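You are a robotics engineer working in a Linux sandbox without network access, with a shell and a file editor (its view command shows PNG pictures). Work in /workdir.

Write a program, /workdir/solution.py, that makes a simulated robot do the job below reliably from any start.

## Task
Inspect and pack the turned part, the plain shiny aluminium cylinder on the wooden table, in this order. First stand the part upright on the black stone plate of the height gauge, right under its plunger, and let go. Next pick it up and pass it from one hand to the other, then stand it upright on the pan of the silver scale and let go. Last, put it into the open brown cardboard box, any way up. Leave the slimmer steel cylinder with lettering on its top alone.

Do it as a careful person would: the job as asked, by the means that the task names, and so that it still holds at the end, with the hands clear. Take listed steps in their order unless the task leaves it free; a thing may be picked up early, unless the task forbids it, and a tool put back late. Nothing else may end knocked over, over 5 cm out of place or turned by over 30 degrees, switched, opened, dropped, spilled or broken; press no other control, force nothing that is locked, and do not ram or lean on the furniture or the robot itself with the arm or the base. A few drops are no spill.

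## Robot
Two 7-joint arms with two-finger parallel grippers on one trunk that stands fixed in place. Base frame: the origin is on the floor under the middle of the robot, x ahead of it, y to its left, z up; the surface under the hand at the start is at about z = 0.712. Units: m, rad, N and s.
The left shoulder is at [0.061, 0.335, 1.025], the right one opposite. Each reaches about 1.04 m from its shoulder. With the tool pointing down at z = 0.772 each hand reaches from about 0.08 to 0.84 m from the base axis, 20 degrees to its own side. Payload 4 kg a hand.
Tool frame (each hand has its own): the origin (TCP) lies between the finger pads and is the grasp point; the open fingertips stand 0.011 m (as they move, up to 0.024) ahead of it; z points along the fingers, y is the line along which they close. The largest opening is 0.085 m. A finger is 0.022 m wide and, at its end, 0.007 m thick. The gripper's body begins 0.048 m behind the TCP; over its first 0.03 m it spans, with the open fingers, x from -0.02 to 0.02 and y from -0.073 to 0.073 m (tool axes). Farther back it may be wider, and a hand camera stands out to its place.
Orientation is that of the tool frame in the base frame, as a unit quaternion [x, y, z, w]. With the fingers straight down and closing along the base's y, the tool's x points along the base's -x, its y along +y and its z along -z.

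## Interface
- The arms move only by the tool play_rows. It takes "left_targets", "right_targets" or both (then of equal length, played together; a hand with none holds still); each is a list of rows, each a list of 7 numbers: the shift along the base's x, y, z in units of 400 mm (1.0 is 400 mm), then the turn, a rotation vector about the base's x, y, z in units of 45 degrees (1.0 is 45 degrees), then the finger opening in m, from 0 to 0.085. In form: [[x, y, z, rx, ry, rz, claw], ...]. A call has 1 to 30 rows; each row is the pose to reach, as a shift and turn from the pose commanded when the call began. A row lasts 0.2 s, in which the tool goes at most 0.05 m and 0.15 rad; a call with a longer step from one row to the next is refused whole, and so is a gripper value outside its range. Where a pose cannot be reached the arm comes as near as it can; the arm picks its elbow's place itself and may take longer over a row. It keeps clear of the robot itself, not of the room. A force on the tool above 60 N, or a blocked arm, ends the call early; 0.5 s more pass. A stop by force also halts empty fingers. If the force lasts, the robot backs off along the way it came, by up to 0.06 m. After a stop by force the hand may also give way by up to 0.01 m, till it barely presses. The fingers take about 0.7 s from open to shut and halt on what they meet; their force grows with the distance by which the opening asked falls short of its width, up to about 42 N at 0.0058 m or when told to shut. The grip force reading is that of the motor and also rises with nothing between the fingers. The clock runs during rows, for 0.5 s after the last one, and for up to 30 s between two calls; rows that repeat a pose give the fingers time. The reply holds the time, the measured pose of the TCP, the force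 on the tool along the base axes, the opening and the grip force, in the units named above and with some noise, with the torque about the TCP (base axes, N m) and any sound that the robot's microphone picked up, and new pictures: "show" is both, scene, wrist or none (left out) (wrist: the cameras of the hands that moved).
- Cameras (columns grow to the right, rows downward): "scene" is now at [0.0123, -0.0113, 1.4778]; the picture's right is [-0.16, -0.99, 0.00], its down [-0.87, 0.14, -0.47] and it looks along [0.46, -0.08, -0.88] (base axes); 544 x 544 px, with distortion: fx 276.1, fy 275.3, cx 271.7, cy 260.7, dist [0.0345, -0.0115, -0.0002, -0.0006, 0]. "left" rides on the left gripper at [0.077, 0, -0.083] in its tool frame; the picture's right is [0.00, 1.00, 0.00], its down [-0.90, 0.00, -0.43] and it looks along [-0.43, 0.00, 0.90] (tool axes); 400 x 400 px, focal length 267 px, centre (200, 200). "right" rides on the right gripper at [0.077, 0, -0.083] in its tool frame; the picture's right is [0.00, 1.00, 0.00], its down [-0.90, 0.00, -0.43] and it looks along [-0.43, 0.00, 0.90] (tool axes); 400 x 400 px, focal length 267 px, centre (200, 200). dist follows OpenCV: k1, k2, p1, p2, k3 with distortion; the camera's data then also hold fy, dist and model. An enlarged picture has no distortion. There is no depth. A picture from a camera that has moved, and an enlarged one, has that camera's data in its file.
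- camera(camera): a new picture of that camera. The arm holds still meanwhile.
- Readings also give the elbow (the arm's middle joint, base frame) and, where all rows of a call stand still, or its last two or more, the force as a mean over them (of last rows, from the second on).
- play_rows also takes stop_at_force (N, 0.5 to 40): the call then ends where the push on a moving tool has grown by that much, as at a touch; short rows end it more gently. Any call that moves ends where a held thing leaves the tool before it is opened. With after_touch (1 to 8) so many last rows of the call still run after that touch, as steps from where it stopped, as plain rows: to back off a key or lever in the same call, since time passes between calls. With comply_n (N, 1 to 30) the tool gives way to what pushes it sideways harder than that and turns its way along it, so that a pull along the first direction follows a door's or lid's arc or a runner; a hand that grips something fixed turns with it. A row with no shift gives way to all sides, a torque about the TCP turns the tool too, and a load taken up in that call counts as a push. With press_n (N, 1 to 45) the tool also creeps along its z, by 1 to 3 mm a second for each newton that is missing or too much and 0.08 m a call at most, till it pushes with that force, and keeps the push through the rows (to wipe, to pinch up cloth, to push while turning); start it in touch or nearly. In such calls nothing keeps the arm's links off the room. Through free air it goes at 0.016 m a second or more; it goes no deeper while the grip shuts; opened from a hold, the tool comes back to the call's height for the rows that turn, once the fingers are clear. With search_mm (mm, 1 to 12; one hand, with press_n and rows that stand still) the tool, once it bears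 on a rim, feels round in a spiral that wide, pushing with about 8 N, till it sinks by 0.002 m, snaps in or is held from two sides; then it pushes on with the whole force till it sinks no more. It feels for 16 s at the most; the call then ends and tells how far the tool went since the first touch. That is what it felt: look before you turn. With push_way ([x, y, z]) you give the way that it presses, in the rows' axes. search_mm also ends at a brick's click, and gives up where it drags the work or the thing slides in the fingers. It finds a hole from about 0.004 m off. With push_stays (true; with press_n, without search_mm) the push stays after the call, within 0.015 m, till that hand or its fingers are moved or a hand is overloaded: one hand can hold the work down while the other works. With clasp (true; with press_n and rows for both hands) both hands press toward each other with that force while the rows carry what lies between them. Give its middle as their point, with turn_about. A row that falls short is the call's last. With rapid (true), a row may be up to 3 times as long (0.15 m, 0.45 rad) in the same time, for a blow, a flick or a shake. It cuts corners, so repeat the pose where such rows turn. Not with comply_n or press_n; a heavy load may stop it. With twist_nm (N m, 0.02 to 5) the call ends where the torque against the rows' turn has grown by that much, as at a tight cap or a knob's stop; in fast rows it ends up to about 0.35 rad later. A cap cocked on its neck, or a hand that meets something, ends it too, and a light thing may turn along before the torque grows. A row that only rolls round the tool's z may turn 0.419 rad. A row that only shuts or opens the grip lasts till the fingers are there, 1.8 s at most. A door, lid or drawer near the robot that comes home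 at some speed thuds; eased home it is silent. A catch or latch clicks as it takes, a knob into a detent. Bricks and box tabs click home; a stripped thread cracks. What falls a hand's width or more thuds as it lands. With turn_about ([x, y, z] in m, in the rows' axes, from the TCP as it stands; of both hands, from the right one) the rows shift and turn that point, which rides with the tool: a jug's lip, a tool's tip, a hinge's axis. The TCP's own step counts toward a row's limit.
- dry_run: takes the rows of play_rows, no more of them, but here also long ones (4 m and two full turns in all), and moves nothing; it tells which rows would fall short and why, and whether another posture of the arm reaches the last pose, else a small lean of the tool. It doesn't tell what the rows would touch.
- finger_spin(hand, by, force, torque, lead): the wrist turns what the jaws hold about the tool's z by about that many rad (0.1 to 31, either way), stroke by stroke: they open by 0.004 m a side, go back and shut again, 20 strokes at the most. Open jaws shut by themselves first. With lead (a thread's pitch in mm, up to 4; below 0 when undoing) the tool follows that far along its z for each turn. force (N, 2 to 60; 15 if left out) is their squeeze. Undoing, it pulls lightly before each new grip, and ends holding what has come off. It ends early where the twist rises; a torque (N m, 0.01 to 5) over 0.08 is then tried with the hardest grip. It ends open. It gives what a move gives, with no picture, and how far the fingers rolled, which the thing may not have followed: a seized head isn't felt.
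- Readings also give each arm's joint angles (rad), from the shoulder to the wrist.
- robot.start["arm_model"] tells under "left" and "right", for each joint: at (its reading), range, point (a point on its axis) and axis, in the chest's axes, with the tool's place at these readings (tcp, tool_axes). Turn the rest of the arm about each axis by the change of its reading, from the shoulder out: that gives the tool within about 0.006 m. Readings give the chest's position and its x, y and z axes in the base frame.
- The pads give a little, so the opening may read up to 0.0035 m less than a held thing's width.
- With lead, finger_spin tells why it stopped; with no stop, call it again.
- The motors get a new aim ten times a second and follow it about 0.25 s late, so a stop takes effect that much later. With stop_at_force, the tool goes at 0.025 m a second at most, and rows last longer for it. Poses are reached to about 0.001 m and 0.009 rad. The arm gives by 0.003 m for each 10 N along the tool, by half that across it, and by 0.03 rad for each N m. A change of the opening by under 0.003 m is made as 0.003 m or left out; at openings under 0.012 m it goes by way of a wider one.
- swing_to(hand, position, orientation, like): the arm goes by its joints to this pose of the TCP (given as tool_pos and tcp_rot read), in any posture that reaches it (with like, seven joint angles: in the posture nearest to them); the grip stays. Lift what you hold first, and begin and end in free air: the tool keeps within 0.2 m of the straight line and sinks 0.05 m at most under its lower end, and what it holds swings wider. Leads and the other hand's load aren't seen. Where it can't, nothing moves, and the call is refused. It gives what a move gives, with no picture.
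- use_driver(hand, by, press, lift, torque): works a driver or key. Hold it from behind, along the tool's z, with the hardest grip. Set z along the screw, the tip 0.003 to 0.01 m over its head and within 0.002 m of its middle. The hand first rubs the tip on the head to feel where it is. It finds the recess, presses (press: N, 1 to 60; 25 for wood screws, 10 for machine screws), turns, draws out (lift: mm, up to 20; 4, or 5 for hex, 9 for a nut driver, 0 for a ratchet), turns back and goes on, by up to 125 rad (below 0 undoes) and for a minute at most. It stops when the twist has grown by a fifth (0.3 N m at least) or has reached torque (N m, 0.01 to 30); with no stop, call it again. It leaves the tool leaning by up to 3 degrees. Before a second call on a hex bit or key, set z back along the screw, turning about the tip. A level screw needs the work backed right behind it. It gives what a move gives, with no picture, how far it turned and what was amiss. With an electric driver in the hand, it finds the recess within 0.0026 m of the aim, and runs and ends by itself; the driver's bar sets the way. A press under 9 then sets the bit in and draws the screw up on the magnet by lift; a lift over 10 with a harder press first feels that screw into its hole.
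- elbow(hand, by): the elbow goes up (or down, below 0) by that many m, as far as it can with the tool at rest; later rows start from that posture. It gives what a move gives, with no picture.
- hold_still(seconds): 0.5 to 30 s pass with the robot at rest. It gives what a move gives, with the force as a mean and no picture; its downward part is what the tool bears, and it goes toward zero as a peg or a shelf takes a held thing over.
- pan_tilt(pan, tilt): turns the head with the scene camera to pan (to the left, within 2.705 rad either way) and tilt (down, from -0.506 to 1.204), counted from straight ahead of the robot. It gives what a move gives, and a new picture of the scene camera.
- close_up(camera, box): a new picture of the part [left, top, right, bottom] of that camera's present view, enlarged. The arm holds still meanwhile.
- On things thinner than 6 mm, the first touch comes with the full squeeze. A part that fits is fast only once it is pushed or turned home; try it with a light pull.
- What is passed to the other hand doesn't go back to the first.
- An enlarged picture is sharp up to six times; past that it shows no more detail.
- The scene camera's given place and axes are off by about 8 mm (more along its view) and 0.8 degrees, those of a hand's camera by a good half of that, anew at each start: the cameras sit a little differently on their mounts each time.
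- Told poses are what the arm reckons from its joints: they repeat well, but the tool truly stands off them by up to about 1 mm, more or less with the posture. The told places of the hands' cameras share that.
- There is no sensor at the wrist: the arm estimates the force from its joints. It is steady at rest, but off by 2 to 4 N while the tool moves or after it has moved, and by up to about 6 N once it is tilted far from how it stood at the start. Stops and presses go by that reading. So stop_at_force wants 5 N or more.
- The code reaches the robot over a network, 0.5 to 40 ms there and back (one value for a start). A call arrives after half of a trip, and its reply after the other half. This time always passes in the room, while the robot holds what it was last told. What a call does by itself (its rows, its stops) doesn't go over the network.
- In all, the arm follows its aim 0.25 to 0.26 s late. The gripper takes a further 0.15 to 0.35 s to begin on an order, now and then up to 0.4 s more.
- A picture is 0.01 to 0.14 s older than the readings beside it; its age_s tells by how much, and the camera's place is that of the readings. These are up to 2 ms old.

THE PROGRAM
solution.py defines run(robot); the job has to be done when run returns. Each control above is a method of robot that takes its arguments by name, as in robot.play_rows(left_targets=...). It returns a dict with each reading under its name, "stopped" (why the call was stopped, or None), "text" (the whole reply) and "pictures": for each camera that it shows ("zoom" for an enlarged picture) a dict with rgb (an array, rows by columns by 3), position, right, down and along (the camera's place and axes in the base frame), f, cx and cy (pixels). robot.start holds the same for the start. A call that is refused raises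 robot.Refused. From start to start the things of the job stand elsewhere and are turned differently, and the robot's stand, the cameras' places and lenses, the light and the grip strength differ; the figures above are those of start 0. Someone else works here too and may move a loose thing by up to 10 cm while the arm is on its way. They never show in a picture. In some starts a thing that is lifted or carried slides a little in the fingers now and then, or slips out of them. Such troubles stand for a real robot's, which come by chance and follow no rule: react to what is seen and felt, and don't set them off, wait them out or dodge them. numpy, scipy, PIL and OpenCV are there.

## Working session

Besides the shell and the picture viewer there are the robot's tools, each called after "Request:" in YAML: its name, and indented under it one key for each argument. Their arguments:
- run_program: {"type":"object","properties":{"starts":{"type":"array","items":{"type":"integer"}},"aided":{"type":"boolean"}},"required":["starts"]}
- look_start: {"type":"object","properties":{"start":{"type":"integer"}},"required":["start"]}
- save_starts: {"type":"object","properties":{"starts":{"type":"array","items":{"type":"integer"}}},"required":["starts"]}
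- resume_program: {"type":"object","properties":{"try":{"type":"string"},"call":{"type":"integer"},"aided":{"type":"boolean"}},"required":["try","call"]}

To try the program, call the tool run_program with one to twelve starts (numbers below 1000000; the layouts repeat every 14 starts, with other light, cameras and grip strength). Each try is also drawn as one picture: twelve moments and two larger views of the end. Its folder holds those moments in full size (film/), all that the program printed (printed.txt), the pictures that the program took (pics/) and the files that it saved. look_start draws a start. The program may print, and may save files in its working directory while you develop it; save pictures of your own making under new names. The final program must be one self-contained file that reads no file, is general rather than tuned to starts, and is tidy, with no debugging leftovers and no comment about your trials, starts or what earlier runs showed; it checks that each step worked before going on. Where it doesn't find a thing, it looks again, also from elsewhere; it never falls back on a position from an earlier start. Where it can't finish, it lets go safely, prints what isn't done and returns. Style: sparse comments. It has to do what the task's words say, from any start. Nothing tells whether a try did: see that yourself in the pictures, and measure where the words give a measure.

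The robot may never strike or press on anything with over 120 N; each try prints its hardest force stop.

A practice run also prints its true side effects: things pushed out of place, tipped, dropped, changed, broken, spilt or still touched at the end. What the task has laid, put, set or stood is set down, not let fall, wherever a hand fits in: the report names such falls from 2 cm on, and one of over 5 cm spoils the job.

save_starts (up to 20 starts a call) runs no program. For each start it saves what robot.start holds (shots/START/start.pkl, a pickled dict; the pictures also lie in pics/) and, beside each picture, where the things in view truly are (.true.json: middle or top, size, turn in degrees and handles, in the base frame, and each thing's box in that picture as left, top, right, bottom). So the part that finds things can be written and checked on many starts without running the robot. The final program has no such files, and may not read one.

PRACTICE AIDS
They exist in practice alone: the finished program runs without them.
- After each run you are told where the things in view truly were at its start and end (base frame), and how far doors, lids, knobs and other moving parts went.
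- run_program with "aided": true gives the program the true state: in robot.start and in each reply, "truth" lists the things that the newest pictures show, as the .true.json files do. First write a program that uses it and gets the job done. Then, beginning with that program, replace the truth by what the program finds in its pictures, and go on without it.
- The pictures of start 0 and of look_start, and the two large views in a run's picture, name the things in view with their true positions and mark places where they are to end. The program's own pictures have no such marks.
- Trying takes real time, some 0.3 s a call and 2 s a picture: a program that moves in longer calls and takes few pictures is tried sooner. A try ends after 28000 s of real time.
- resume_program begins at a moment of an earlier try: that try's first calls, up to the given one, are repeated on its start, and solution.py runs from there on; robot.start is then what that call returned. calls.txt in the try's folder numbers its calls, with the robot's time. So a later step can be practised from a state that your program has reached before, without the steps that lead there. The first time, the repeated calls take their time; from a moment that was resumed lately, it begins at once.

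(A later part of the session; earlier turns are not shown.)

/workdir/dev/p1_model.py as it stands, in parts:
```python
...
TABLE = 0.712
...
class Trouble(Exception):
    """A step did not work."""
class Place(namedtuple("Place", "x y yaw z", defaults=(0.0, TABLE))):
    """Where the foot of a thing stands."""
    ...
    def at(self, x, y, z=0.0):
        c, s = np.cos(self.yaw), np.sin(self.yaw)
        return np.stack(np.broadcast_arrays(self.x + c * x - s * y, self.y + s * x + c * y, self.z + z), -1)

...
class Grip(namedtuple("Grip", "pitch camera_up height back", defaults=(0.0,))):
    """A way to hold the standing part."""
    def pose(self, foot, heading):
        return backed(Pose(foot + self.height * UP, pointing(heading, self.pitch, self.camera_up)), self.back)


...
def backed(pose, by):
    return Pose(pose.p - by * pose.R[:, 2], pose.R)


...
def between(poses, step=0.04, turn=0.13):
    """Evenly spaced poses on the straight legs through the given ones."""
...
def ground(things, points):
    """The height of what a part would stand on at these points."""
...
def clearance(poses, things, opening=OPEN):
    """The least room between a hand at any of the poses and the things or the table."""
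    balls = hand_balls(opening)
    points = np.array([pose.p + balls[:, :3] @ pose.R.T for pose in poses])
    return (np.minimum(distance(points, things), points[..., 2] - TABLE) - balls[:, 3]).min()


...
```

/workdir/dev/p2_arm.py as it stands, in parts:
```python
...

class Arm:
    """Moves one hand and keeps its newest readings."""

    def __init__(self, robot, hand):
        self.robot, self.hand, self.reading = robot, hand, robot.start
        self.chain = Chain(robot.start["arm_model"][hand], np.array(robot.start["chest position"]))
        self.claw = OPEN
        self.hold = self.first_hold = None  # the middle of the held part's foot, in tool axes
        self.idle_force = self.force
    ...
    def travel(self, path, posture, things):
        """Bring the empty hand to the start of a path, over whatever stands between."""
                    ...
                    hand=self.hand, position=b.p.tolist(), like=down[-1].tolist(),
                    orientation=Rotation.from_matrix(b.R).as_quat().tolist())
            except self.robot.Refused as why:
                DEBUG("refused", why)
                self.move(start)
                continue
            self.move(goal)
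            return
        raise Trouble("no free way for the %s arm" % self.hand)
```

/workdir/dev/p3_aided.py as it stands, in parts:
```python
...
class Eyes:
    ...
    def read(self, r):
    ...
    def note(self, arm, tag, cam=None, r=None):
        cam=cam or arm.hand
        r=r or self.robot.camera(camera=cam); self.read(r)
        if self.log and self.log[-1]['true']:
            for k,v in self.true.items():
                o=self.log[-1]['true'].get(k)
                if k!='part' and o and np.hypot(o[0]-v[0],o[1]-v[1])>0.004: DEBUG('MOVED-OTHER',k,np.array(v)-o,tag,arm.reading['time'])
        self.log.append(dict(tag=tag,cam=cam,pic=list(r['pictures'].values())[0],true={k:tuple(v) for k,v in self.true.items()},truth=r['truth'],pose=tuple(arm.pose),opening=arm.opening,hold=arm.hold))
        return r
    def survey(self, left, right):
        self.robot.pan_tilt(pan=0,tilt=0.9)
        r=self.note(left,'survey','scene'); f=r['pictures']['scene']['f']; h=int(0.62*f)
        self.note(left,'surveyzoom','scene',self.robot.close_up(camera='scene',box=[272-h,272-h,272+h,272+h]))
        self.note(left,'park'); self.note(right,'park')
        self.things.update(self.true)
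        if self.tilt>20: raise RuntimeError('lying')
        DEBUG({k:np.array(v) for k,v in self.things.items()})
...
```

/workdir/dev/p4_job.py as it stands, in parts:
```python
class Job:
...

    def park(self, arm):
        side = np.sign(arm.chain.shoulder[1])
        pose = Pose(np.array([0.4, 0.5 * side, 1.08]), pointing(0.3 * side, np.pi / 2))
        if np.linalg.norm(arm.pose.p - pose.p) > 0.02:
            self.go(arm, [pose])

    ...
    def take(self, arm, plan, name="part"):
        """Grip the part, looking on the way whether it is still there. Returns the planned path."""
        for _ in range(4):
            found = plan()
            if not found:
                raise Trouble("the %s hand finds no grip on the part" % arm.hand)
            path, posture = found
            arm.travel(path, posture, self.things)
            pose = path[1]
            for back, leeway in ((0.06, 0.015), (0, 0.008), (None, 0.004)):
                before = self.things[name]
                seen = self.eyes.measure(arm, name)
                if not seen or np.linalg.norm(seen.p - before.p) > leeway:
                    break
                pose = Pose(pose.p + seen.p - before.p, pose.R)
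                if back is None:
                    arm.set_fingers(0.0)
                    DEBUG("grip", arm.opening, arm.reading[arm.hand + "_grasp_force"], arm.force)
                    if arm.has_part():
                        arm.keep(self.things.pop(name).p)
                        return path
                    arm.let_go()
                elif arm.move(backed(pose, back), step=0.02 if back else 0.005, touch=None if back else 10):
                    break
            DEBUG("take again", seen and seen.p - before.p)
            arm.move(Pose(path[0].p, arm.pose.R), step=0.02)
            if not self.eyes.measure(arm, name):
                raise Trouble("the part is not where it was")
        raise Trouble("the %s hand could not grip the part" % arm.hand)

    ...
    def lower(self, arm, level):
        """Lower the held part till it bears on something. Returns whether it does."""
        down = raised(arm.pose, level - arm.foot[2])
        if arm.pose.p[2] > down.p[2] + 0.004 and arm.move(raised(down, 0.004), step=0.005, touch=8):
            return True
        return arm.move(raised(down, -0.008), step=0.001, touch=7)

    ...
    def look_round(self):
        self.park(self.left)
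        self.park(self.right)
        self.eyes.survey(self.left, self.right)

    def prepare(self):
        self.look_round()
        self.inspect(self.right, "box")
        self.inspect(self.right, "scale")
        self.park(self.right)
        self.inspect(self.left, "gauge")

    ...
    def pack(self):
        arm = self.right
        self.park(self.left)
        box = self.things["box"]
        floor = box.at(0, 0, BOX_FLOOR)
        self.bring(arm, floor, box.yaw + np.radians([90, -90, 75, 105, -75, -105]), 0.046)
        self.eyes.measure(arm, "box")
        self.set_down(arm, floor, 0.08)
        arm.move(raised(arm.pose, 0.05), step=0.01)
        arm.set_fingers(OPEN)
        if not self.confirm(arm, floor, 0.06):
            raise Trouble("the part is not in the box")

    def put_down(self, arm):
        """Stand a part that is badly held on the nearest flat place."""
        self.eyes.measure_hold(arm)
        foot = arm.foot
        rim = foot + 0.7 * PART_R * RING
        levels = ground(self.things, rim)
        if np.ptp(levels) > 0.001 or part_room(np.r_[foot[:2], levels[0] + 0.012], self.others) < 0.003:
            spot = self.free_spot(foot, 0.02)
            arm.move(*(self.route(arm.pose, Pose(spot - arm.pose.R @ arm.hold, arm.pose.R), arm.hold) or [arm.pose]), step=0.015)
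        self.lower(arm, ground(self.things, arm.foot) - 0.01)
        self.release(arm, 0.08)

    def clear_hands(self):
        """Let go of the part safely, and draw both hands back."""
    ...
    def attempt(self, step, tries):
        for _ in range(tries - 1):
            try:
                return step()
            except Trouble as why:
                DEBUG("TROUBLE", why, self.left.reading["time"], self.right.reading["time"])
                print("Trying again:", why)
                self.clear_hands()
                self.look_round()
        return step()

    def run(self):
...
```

```bash
cd /workdir; cat dev/mock.py; cat dev/sheet.py; cat dev/base.py; cat dev/mont.py; ls runs/008_start1; nproc; free -g
```

```text
"""Kinematic stand-in for the robot: planner tests only."""
import sys, json, pickle, time, importlib.util, numpy as np
spec=importlib.util.spec_from_file_location('S','/workdir/tmp/mocksol.py'); S=importlib.util.module_from_spec(spec); spec.loader.exec_module(S)
from scipy.spatial.transform import Rotation
def layout(i):
    T={}
    for j in (i%14,i%14+14):
        try: ts=json.load(open(f'/workdir/shots/{j}/pics/000_scene.true.json'))['things']
        except FileNotFoundError: continue
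        for t in ts:
            if t['name'].startswith('turned'): T['part']=S.Place(*t['centre'][:2])
            if t['name'].startswith('small'): T['box']=S.Place(*t['centre'][:2],np.radians(t['yaw']))
            if t['name'].startswith('steel'): T['master']=S.Place(*t['centre'][:2])
    m=T['master']; T['gauge']=S.Place(m.x+0.32,m.y+0.02); T['scale']=S.Place(m.x+0.34,m.y-0.38)
    if i>=14:
        g=np.random.default_rng(i)
        for n,r in (('part',0.1),('box',0.1)):
            for _ in range(200):
                p=T[n]; q=S.Place(p.x+g.uniform(-r,r),p.y+g.uniform(-r,r),g.uniform(-3.14,3.14))
                pts=q.at(np.array([0]),0,0.005) if n=='part' else q.at(*np.meshgrid(np.linspace(-.084,.084,9),np.linspace(-.047,.047,5)),0.005)
                oth={k:v for k,v in T.items() if k!=n}
                if S.distance(pts,oth).min()>(0.05 if n=='part' else 0.02) and q.x>m.x-0.06 and (n=='box' or np.hypot(q.x-T['box'].x,q.y-T['box'].y)>0.08): T[n]=q; break
    return T
class Mock:
    class Refused(Exception): pass
    def __init__(s,i):
        s.start=pickle.load(open(f'/workdir/shots/{i%14}/start.pkl','rb')); s.T=layout(i); s.t=0
        s.ch={h:S.Chain(s.start['arm_model'][h],np.array(s.start['chest position'])) for h in ('left','right')}
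        s.q={h:s.ch[h].at.copy() for h in s.ch}; s.open={h:0.085 for h in s.ch}; s.hold={}; s.room=9; s.calls=0; s.pics=0
    def pose(s,h): return s.ch[h].forward(s.q[h])[0]
    def reply(s,stop=None):
        r={'stopped':stop,'text':'','time':s.t}
        for h in s.ch:
            p=s.pose(h); r.update({h+'_tool_pos':p.p,h+'_tcp_rot':Rotation.from_matrix(p.R).as_quat(),h+'_joint angles':s.q[h],h+'_opening':s.open[h],h+'_wrist_force':[0,0,0],h+'_grasp_force':0})
        return r
    def check(s,h):
        oth={k:v for k,v in s.T.items() if k!='part'}
        s.room=min(s.room,S.clearance([s.pose(h)],oth,s.open[h]))
    def play_rows(s,left_targets=None,right_targets=None,show=None,stop_at_force=None):
        h='left' if left_targets else 'right'; rows=np.array(left_targets or right_targets); b=s.pose(h); s.calls+=1
        assert len(rows)<=30 and np.linalg.norm(np.diff(np.r_[[[0]*3],rows[:,:3]],axis=0),axis=1).max()*0.4<=0.05
        for r in rows:
            q=s.ch[h].solve(s.q[h],S.Pose(b.p+r[:3]*0.4,S.turned(r[3:6]*np.pi/4)@b.R)); s.t+=0.2
            if q is None or np.any(q<s.ch[h].limits[:,0]) or np.any(q>s.ch[h].limits[:,1]): print('  mock: short',h,q); break
            s.q[h]=q; p=s.pose(h)
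            if r[6]<0.06 and h not in s.hold:
                if np.linalg.norm(s.T['part'].p+[0,0,0.04]-p.p)<0.04: s.hold[h]=p.R.T@(s.T['part'].p-p.p); s.open[h]=0.064
                else: s.open[h]=0
            elif r[6]>0.06: s.hold.pop(h,None); s.open[h]=r[6]
            s.check(h)
            if h in s.hold:
                f=p.p+p.R@s.hold[h]; lvl=S.TABLE
                for n,z,(a,c) in (('gauge',0.04,(.15,.08)),('scale',0.018,(.085,.11)),('box',0.004,(.084,.047))):
                    l=s.T[n].local(f)
                    if abs(l[0])<a and abs(l[1])<c: lvl=S.TABLE+z
                s.T['part']=S.Place(f[0],f[1],0,max(f[2],lvl))
                if stop_at_force and f[2]<lvl-0.001: return s.reply('touch')
        s.t+=0.5
        return s.reply()
    def swing_to(s,hand,position,orientation,like):
        s.t+=7; s.calls+=1; s.q[hand]=s.ch[hand].solve(np.array(like),S.Pose(np.array(position),Rotation.from_quat(orientation).as_matrix())); return s.reply()
    def hold_still(s,seconds): return s.reply()
    def pan_tilt(s,**k): return s.reply()
class Eyes:
    def __init__(s,robot): s.robot=robot; s.things={}; s.log=[]
    def note(s,*a): pass
    def survey(s,*a,**k): s.things.update(s.robot.T)
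    def calibrate(s,*a,**k): pass
    def measure(s,arm,name,*a,**k): s.robot.pics+=1; s.things[name]=s.robot.T[name]; return s.things[name]
    def on_table(s,p): return p[:,0]>0.25
    def measure_hold(s,arm,*a,**k): s.robot.pics+=1; arm.hold=arm.pose.R.T@(s.robot.T['part'].p-arm.pose.p); return True
S.Eyes=Eyes
verbose='-v' in sys.argv
S.DEBUG=(lambda *a: print('   ',*a)) if verbose else (lambda *a: None)
a,b=int(sys.argv[1]),int(sys.argv[2])
for i in range(a,b):
    m=Mock(i); t=time.time(); T0=dict(m.T)
    try: S.Job(m).run(); res='ok'
    except S.Trouble as e: res='TROUBLE '+str(e)+' '+str({k:np.round(v[:3],2).tolist() for k,v in T0.items()})
    end=m.T['box'].local(m.T['part'].p)
    if '-q' not in sys.argv or res!='ok' or np.abs(end).max()>0.01: print(i,res,'room %.4f'%m.room,'sim %.0f'%m.t,'calls',m.calls,'pics',m.pics,'cpu %.1f'%(time.time()-t),np.round(end,3),flush=True)
import sys,pickle,cv2,numpy as np
log=pickle.load(open(sys.argv[1]+'/shots.pkl','rb')); size=int(sys.argv[2]); cols=int(sys.argv[3])
idx=list(map(int,sys.argv[4:])) or range(len(log))
ims=[]
for i in idx:
    e=log[i]; im=cv2.resize(e['pic']['rgb'][...,::-1].copy(),(size,size),interpolation=cv2.INTER_AREA)
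    cv2.putText(im,f"{i} {e['tag']} {e['cam']}",(3,12),0,0.42,(0,0,255),1); ims.append(im)
while len(ims)%cols: ims.append(np.zeros_like(ims[0]))
cv2.imwrite('tmp/a.png',np.vstack([np.hstack(ims[i:i+cols]) for i in range(0,len(ims),cols)]))
import numpy as np, cv2, pickle
from scipy.spatial.transform import Rotation as Rot

def tool_R(az, pitch, cam_up=True):
    z = np.array([np.cos(az)*np.cos(pitch), np.sin(az)*np.cos(pitch), -np.sin(pitch)])
    y = np.array([-np.sin(az), np.cos(az), 0.0])
    if cam_up: y = -y
    return np.column_stack([np.cross(y, z), y, z])

class Bot:
    def __init__(s, robot):
        s.r = robot; s.last = robot.start; s.claw = {'left':0.085,'right':0.085}; s.shots=[]
    def pose(s, h):
        return np.array(s.last[h+'_tool_pos']), Rot.from_quat(s.last[h+'_tcp_rot']).as_matrix()
    def move(s, h, p=None, R=None, claw=None, v=0.04, w=0.13, **kw):
        p0, R0 = s.pose(h)
        p = p0 if p is None else np.array(p); R = R0 if R is None else R
        if claw is not None: s.claw[h] = claw
        rv = Rot.from_matrix(R @ R0.T).as_rotvec(); d = p - p0
        n = int(max(1, np.ceil(np.linalg.norm(d)/v), np.ceil(np.linalg.norm(rv)/w)))
        done = 0
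        while done < n:
            k = min(30, n-done)
            rows = [list(map(float, np.r_[d*i/n/0.4, rv*i/n/(np.pi/4), s.claw[h]])) for i in range(1, k+1)]
            s.last = s.r.play_rows(**{h+'_targets': rows}, show='none', **kw)
            done += k
            if s.last['stopped']: print('STOP', s.last['stopped']); break
        p1, R1 = s.pose(h)
        print(h, 'at', p1, 'err', np.round(p1-p,4), round(Rot.from_matrix(R@R1.T).magnitude(),3), 'q', s.last[h+'_joint angles'], 'el', s.last[h+'_elbow'])
        return s.last
    def swing(s, h, p, R, like=None):
        kw = {} if like is None else {'like': list(map(float, like))}
        s.last = s.r.swing_to(hand=h, position=list(map(float,p)), orientation=list(map(float,Rot.from_matrix(R).as_quat())), **kw)
        print(h, 'swung', s.last[h+'_tool_pos'], 'q', s.last[h+'_joint angles'], 'el', s.last[h+'_elbow'])
    def cam(s, c):
        r = s.r.camera(camera=c); s.shots.append(r); return r
    def zoom(s, c, box):
        r = s.r.close_up(camera=c, box=list(map(int,box))); s.shots.append(r); return r
    def dump(s):
        pickle.dump(s.shots, open('shots.pkl','wb'))

def project(cam, P):
    d = np.atleast_2d(P) - cam['position']
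    z = d @ cam['along']; x = d @ cam['right']/z; y = d @ cam['down']/z
    if 'dist' in cam:
        k1,k2,p1,p2,k3 = cam['dist']; r2 = x*x+y*y; g = 1+r2*(k1+r2*(k2+r2*k3))
        x, y = x*g+2*p1*x*y+p2*(r2+2*x*x), y*g+p1*(r2+2*y*y)+2*p2*x*y
    return np.stack([cam['cx']+cam['f']*x, cam['cy']+cam.get('fy',cam['f'])*y], -1)
import sys, cv2, numpy as np
out, size, cols = sys.argv[1], int(sys.argv[2]), int(sys.argv[3])
ims=[]
for f in sys.argv[4:]:
    im=cv2.imread(f); s=size/max(im.shape[:2]); im=cv2.resize(im,None,fx=s,fy=s,interpolation=cv2.INTER_CUBIC if s>1 else cv2.INTER_AREA)
    c=np.zeros((size,size,3),np.uint8); c[:im.shape[0],:im.shape[1]]=im[:size,:size]
    p=f.split('/'); cv2.putText(c,(p[1][-9:]+' ' if len(p)>2 else '')+p[-1][:-4],(3,14),0,0.45,(0,0,255),1); ims.append(c)
while len(ims)%cols: ims.append(np.zeros_like(ims[0]))
cv2.imwrite(out,np.vstack([np.hstack(ims[i:i+cols]) for i in range(0,len(ims),cols)]))
calls.txt
film
film.png
log.txt
pics
printed.txt
shots.pkl
solution.py
2
               total        used        free      shared  buff/cache   available
Mem:               3           0           3           0           0           3
Swap:              0           0           0
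```

```bash
cd /workdir; cat dev/p1_model.py dev/p2_arm.py dev/p3_aided.py dev/p4_job.py dev/p5_dev.py > solution.py; cp solution.py tmp/mocksol.py
cat > tmp/t.py <<'E'
import sys; sys.argv=['x','0','0']
exec(open('/workdir/dev/mock.py').read())
box=S.Place(0.4,-0.3,0)
for pitch in (90,75,65,60,55,50):
    for cu in (True,False):
        print(pitch,cu,[ (h, round(S.clearance(S.between([S.backed(S.Grip(np.radians(pitch),cu,h).pose(box.at(0,0,0.004),np.pi/2),0.08),S.Grip(np.radians(pitch),cu,h).pose(box.at(0,0,0.004),np.pi/2)],0.015),{'box':box}),4)) for h in (0.043,0.046,0.048,0.05,0.053)])
E
python3 tmp/t.py; OMP_NUM_THREADS=1 timeout 500 python3 dev/mock.py 9 10 -v
```

```text
90 True [(0.043, np.float64(0.0108)), (0.046, np.float64(0.0114)), (0.048, np.float64(0.012)), (0.05, np.float64(0.0128)), (0.053, np.float64(0.0141))]
90 False [(0.043, np.float64(0.0108)), (0.046, np.float64(0.0114)), (0.048, np.float64(0.012)), (0.05, np.float64(0.0128)), (0.053, np.float64(0.0141))]
75 True [(0.043, np.float64(0.0107)), (0.046, np.float64(0.0112)), (0.048, np.float64(0.0117)), (0.05, np.float64(0.0123)), (0.053, np.float64(0.0135))]
75 False [(0.043, np.float64(0.0107)), (0.046, np.float64(0.0112)), (0.048, np.float64(0.0117)), (0.05, np.float64(0.0123)), (0.053, np.float64(0.0135))]
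65 True [(0.043, np.float64(0.0093)), (0.046, np.float64(0.0108)), (0.048, np.float64(0.0111)), (0.05, np.float64(0.0116)), (0.053, np.float64(0.0127))]
65 False [(0.043, np.float64(0.0093)), (0.046, np.float64(0.0108)), (0.048, np.float64(0.0111)), (0.05, np.float64(0.0116)), (0.053, np.float64(0.0127))]
60 True [(0.043, np.float64(0.0047)), (0.046, np.float64(0.0073)), (0.048, np.float64(0.009)), (0.05, np.float64(0.0108)), (0.053, np.float64(0.0121))]
60 False [(0.043, np.float64(0.0047)), (0.046, np.float64(0.0073)), (0.048, np.float64(0.009)), (0.05, np.float64(0.0108)), (0.053, np.float64(0.0121))]
55 True [(0.043, np.float64(0.0001)), (0.046, np.float64(0.0028)), (0.048, np.float64(0.0047)), (0.05, np.float64(0.0066)), (0.053, np.float64(0.0091))]
55 False [(0.043, np.float64(0.0001)), (0.046, np.float64(0.0028)), (0.048, np.float64(0.0047)), (0.05, np.float64(0.0066)), (0.053, np.float64(0.0091))]
50 True [(0.043, np.float64(-0.0044)), (0.046, np.float64(-0.0015)), (0.048, np.float64(0.0004)), (0.05, np.float64(0.0024)), (0.053, np.float64(0.005))]
50 False [(0.043, np.float64(-0.0044)), (0.046, np.float64(-0.0015)), (0.048, np.float64(0.0004)), (0.05, np.float64(0.0024)), (0.053, np.float64(0.005))]
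    top grip left [ 90.     -71.3015] True 0.02 [ 0.3446  0.6617 -0.7333  1.6288  0.4955  1.0456  0.0172]
    grip 0.064 0 [0 0 0]
    STOPPED touch 0.064
    set down True [-0.0002  0.0002  0.    ] [0 0 0]
    side grip -35.0 [-0.2954  1.1611 -0.4549  2.3636  0.4408 -1.2471  0.5641]
    TROUBLE no free way for the left arm 73.30000000000018 38.5
Trying again: no free way for the left arm
    side grip -35.0 [-0.2954  1.1611 -0.4549  2.3636  0.4408 -1.2471  0.5641]
    side grip -35.0 [-0.2954  1.1611 -0.4549  2.3636  0.4408 -1.2471  0.5641]
    grip 0.064 0 [0 0 0]
    slid [-0.     0.     0.001] [0 0 0]
    confirm [-0.     0.     0.001]
    side grip -35.0 [-0.302   1.1244 -0.4873  1.9968  0.5086 -0.8799  0.3731]
    side grip -35.0 [-0.302   1.1244 -0.4873  1.9968  0.5086 -0.8799  0.3731]
    grip 0.064 0 [0 0 0]
    slid [0.    0.    0.002] [0 0 0]
    meeting [ 0.63  -0.09   0.787] [-70.  62.  30.] [-0.1041  0.9626 -0.5323  0.8227 -0.0557  1.4881 -1.4493]
    both 0.064 [0 0 0] [0, 0, 0]
    STOPPED touch 0.064
    set down True [-0. -0.  0.] [0 0 0]
    confirm [-0. -0.  0.]
    top grip right [75.      1.2858] True 0.02 [-0.2974  0.809  -0.6169  1.261   0.5599  0.9638 -0.3546]
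    grip 0.064 0 [0 0 0]
    STOPPED touch 0.064
    set down True [-0.0001 -0.0003  0.    ] [0 0 0]
    confirm [-0.0001 -0.0003  0.    ]
9 ok room 0.0100 sim 206 calls 99 pics 54 cpu 1.4 [ 0.    -0.     0.004]
```

```bash
cd /workdir; python3 - <<'E'
import pickle
log=pickle.load(open('runs/008_start1/shots.pkl','rb'))
for i,e in enumerate(log): print(i,e['tag'],e['cam'],e['pic']['rgb'].shape,round(e['pic']['f']),end=' | ')
print({k:(v if k!='rgb' else 0) for k,v in log[1]['pic'].items()})
print({k:(v if k!='rgb' else 0) for k,v in log[0]['pic'].items()})
E
python3 dev/sheet.py runs/008_start1 250 6
```

```text
0 survey scene (544, 544, 3) 232 | 1 surveyzoom scene (544, 544, 3) 445 | 2 park left (400, 400, 3) 267 | 3 park right (400, 400, 3) 267 | 4 scale right (400, 400, 3) 267 | 5 box right (400, 400, 3) 267 | 6 gauge left (400, 400, 3) 267 | 7 part left (400, 400, 3) 267 | 8 part left (400, 400, 3) 267 | 9 part left (400, 400, 3) 267 | 10 part left (400, 400, 3) 267 | 11 part left (400, 400, 3) 267 | 12 hold left (400, 400, 3) 267 | 13 hold left (400, 400, 3) 267 | 14 hold left (400, 400, 3) 267 | 15 part left (400, 400, 3) 267 | 16 part left (400, 400, 3) 267 | 17 part left (400, 400, 3) 267 | 18 hold left (400, 400, 3) 267 | 19 part left (400, 400, 3) 267 | 20 part left (400, 400, 3) 267 | 21 part left (400, 400, 3) 267 | 22 part left (400, 400, 3) 267 | 23 hold left (400, 400, 3) 267 | 24 hold left (400, 400, 3) 267 | 25 hold left (400, 400, 3) 267 | 26 meet right (400, 400, 3) 267 | 27 meet right (400, 400, 3) 267 | 28 hold left (400, 400, 3) 267 | 29 hold right (400, 400, 3) 267 | 30 hold right (400, 400, 3) 267 | 31 hold right (400, 400, 3) 267 | 32 hold right (400, 400, 3) 267 | 33 part right (400, 400, 3) 267 | 34 part right (400, 400, 3) 267 | 35 part right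 (400, 400, 3) 267 | 36 part right (400, 400, 3) 267 | 37 hold right (400, 400, 3) 267 | 38 hold right (400, 400, 3) 267 | 39 box right (400, 400, 3) 267 | 40 hold right (400, 400, 3) 267 | 41 part right (400, 400, 3) 267 | 42 survey scene (544, 544, 3) 232 | 43 surveyzoom scene (544, 544, 3) 445 | 44 park left (400, 400, 3) 267 | 45 park right (400, 400, 3) 267 | {'position': array([ 0.0261, -0.    ,  1.4916]), 'right': array([ 0., -1.,  0.]), 'down': array([-0.7832,  0.    , -0.6218]), 'along': array([ 0.6218,  0.    , -0.7832]), 'f': 444.6, 'cx': 271.0, 'cy': 250.8, 'age_s': 0.098, 'rgb': 0}
{'position': array([ 0.0261, -0.    ,  1.4916]), 'right': array([ 0., -1.,  0.]), 'down': array([-0.7832,  0.    , -0.6218]), 'along': array([ 0.6218,  0.    , -0.7832]), 'f': 231.7, 'cx': 271.7, 'cy': 260.7, 'fy': 231.1, 'dist': array([ 0.0345, -0.0115, -0.0002, -0.0006,  0.    ]), 'model': 'radial', 'age_s': 0.112, 'rgb': 0}
```

View /workdir/tmp/a.png

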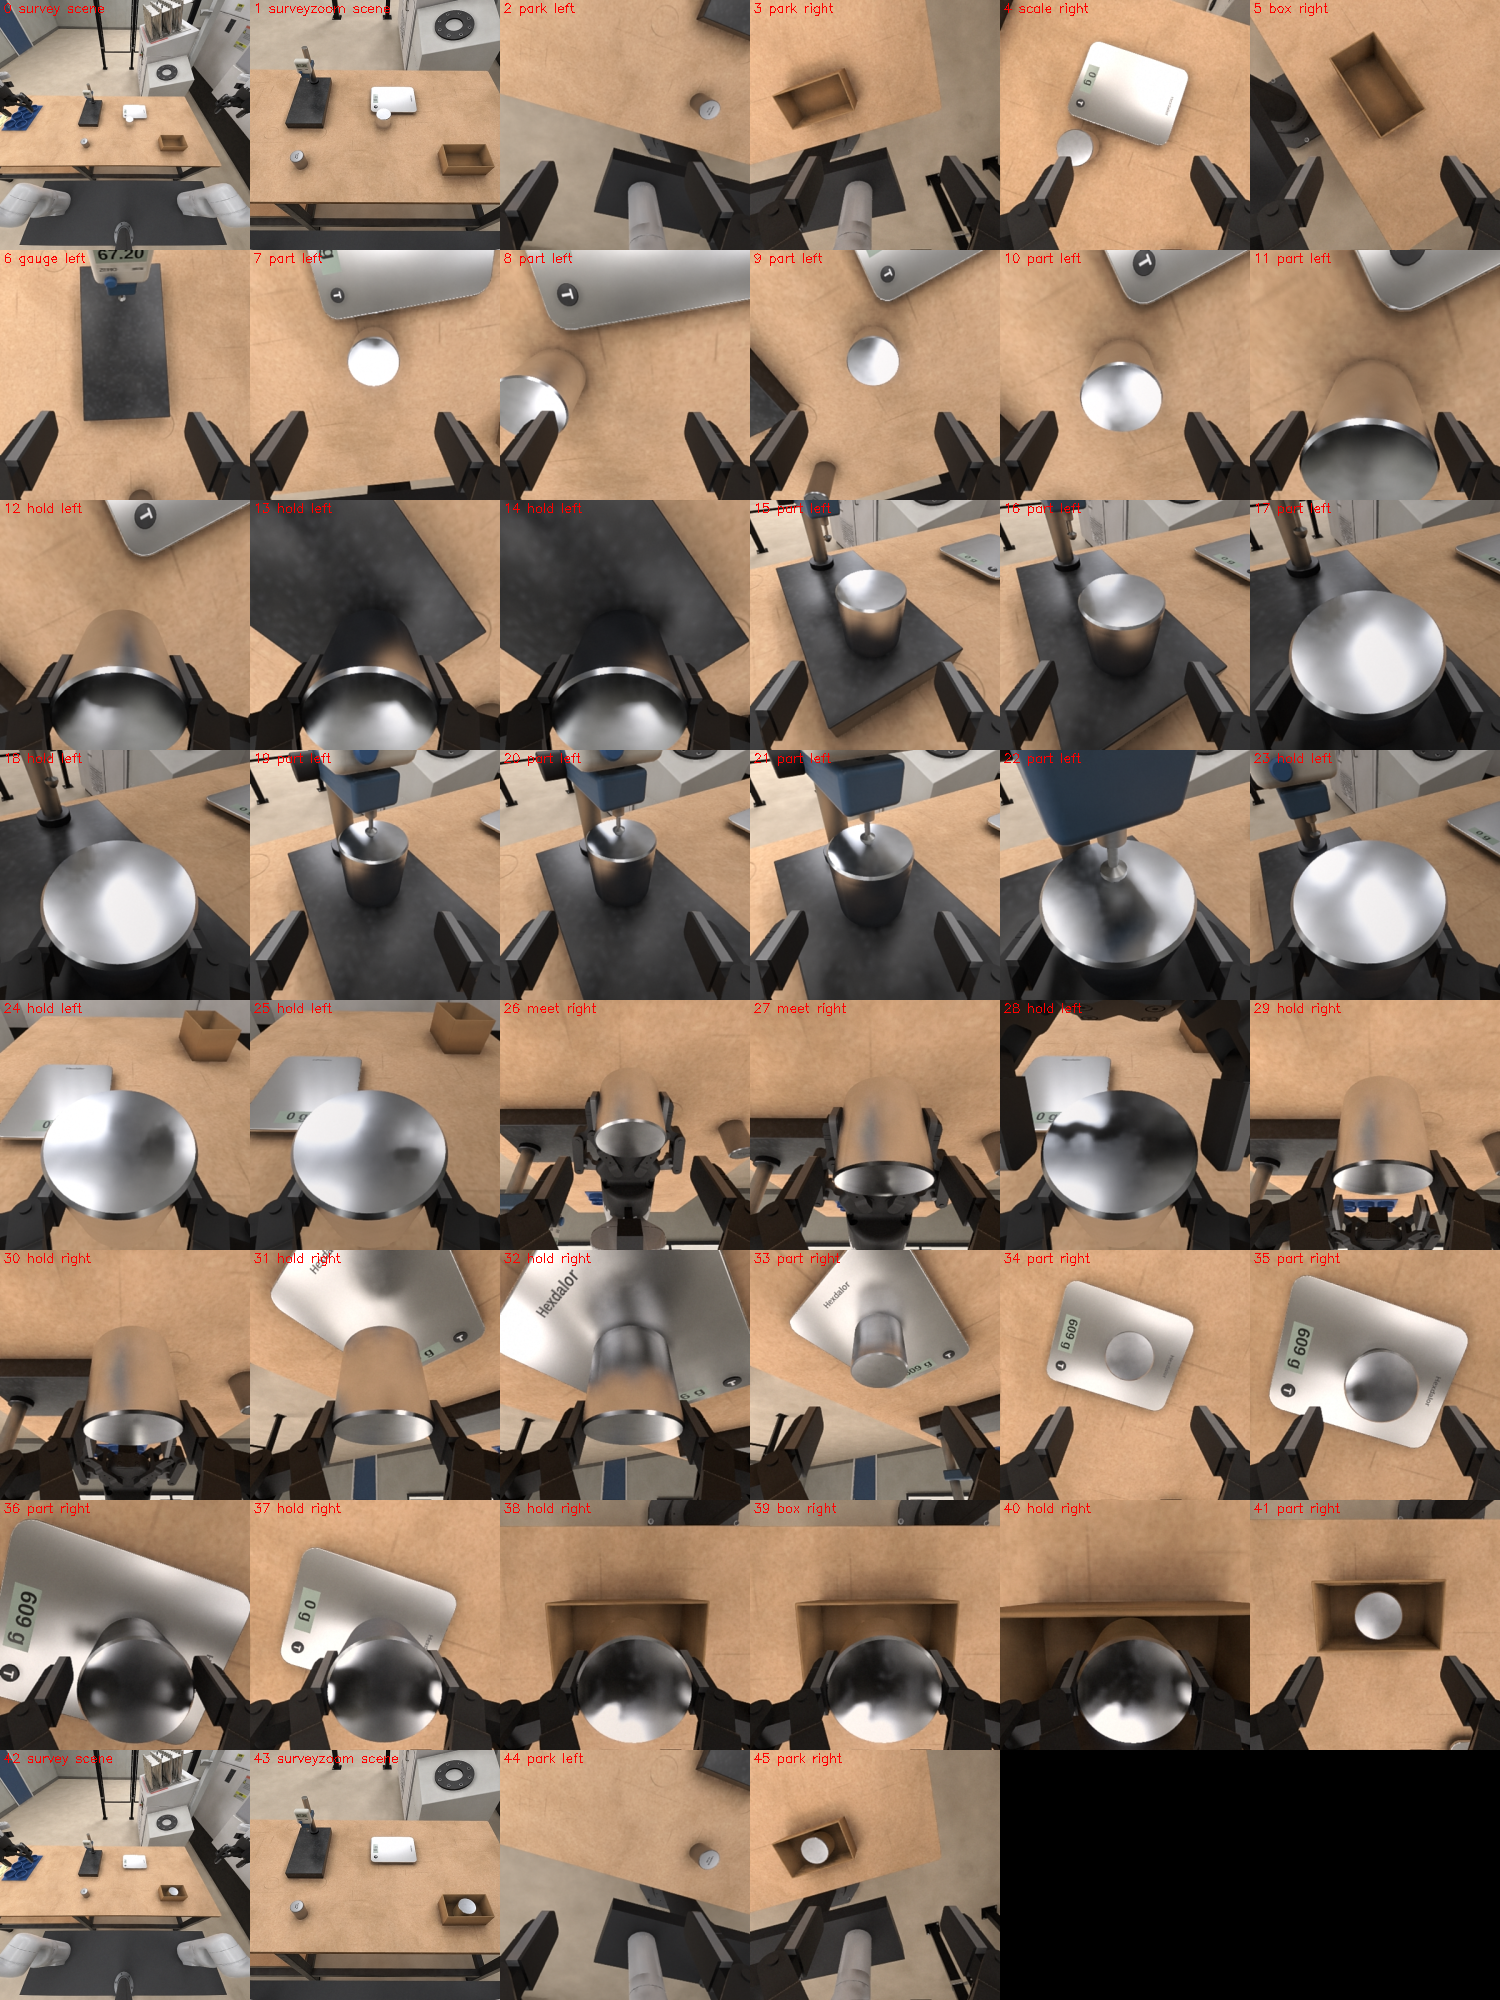

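```bash
cd /workdir; python3 - <<'E'
import re
s=open('dev/p4_job.py').read()
s=s.replace("np.radians([90, -90, 75, 105, -75, -105]), 0.046)","np.radians([90, -90, 75, 105, -75, -105]), 0.049)")
s=s.replace('''    def park(self, arm):''','''    def approach(self, arm, path, posture):
        try:
            arm.travel(path, posture, self.things)
        except NoWay:
            self.park(arm)
            arm.travel(path, posture, self.things)

    def park(self, arm):''')
s=s.replace('''            path, posture = found
            arm.travel(path, posture, self.things)''','''            path, posture = found
            self.approach(arm, path, posture)''')
s=s.replace('''                self.clear_hands()
                self.look_round()
        return step()''','''                self.clear_hands()
                if step != self.prepare:
                    self.prepare()
        return step()''')
s=s.replace('''        self.lower(arm, ground(self.things, arm.foot) - 0.01)
''','''        if not self.lower(arm, ground(self.things, arm.foot)):
            self.lower(arm, TABLE - 0.01)
''')
open('dev/p4_job.py','w').write(s)
s=open('dev/p2_arm.py').read()
s=s.replace('''class Arm:''','''class NoWay(Trouble):
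    """An arm finds no free way."""


class Arm:''').replace('raise Trouble("no free way for the %s arm"','raise NoWay("no free way for the %s arm"')
open('dev/p2_arm.py','w').write(s)
s=open('dev/p3_aided.py').read()
s=s.replace('''        r=self.note(left,'survey','scene'); f=r['pictures']['scene']['f']; h=int(0.62*f)
        self.note(left,'surveyzoom','scene',self.robot.close_up(camera='scene',box=[272-h,272-h,272+h,272+h]))
''','''        r=self.note(left,'survey','scene'); c=r['pictures']['scene']; f=c['f']; h=0.43*f
        for u in (-0.4,0,0.4):
            x,y=c['cx']+u*f,c['cy']-0.02*f
            self.note(left,'surveyzoom','scene',self.robot.close_up(camera='scene',box=[int(x-h),int(y-h),int(x+h),int(y+h)]))
''')
s=s.replace("hold=arm.hold))","hold=arm.hold,t=arm.reading['time']))")
open('dev/p3_aided.py','w').write(s)
E
cat > dev/build.sh <<'E'
cd /workdir; cat dev/p1_model.py dev/p2_arm.py dev/p3_aided.py dev/p4_job.py dev/p5_dev.py > solution.py; cp solution.py tmp/mocksol.py
E
sh dev/build.sh; (OMP_NUM_THREADS=1 timeout 500 python3 dev/mock.py 0 35 -q > tmp/m1.txt &  OMP_NUM_THREADS=1 timeout 500 python3 dev/mock.py 35 70 -q > tmp/m2.txt; wait); cat tmp/m1.txt tmp/m2.txt
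```

```text
(no output)
```

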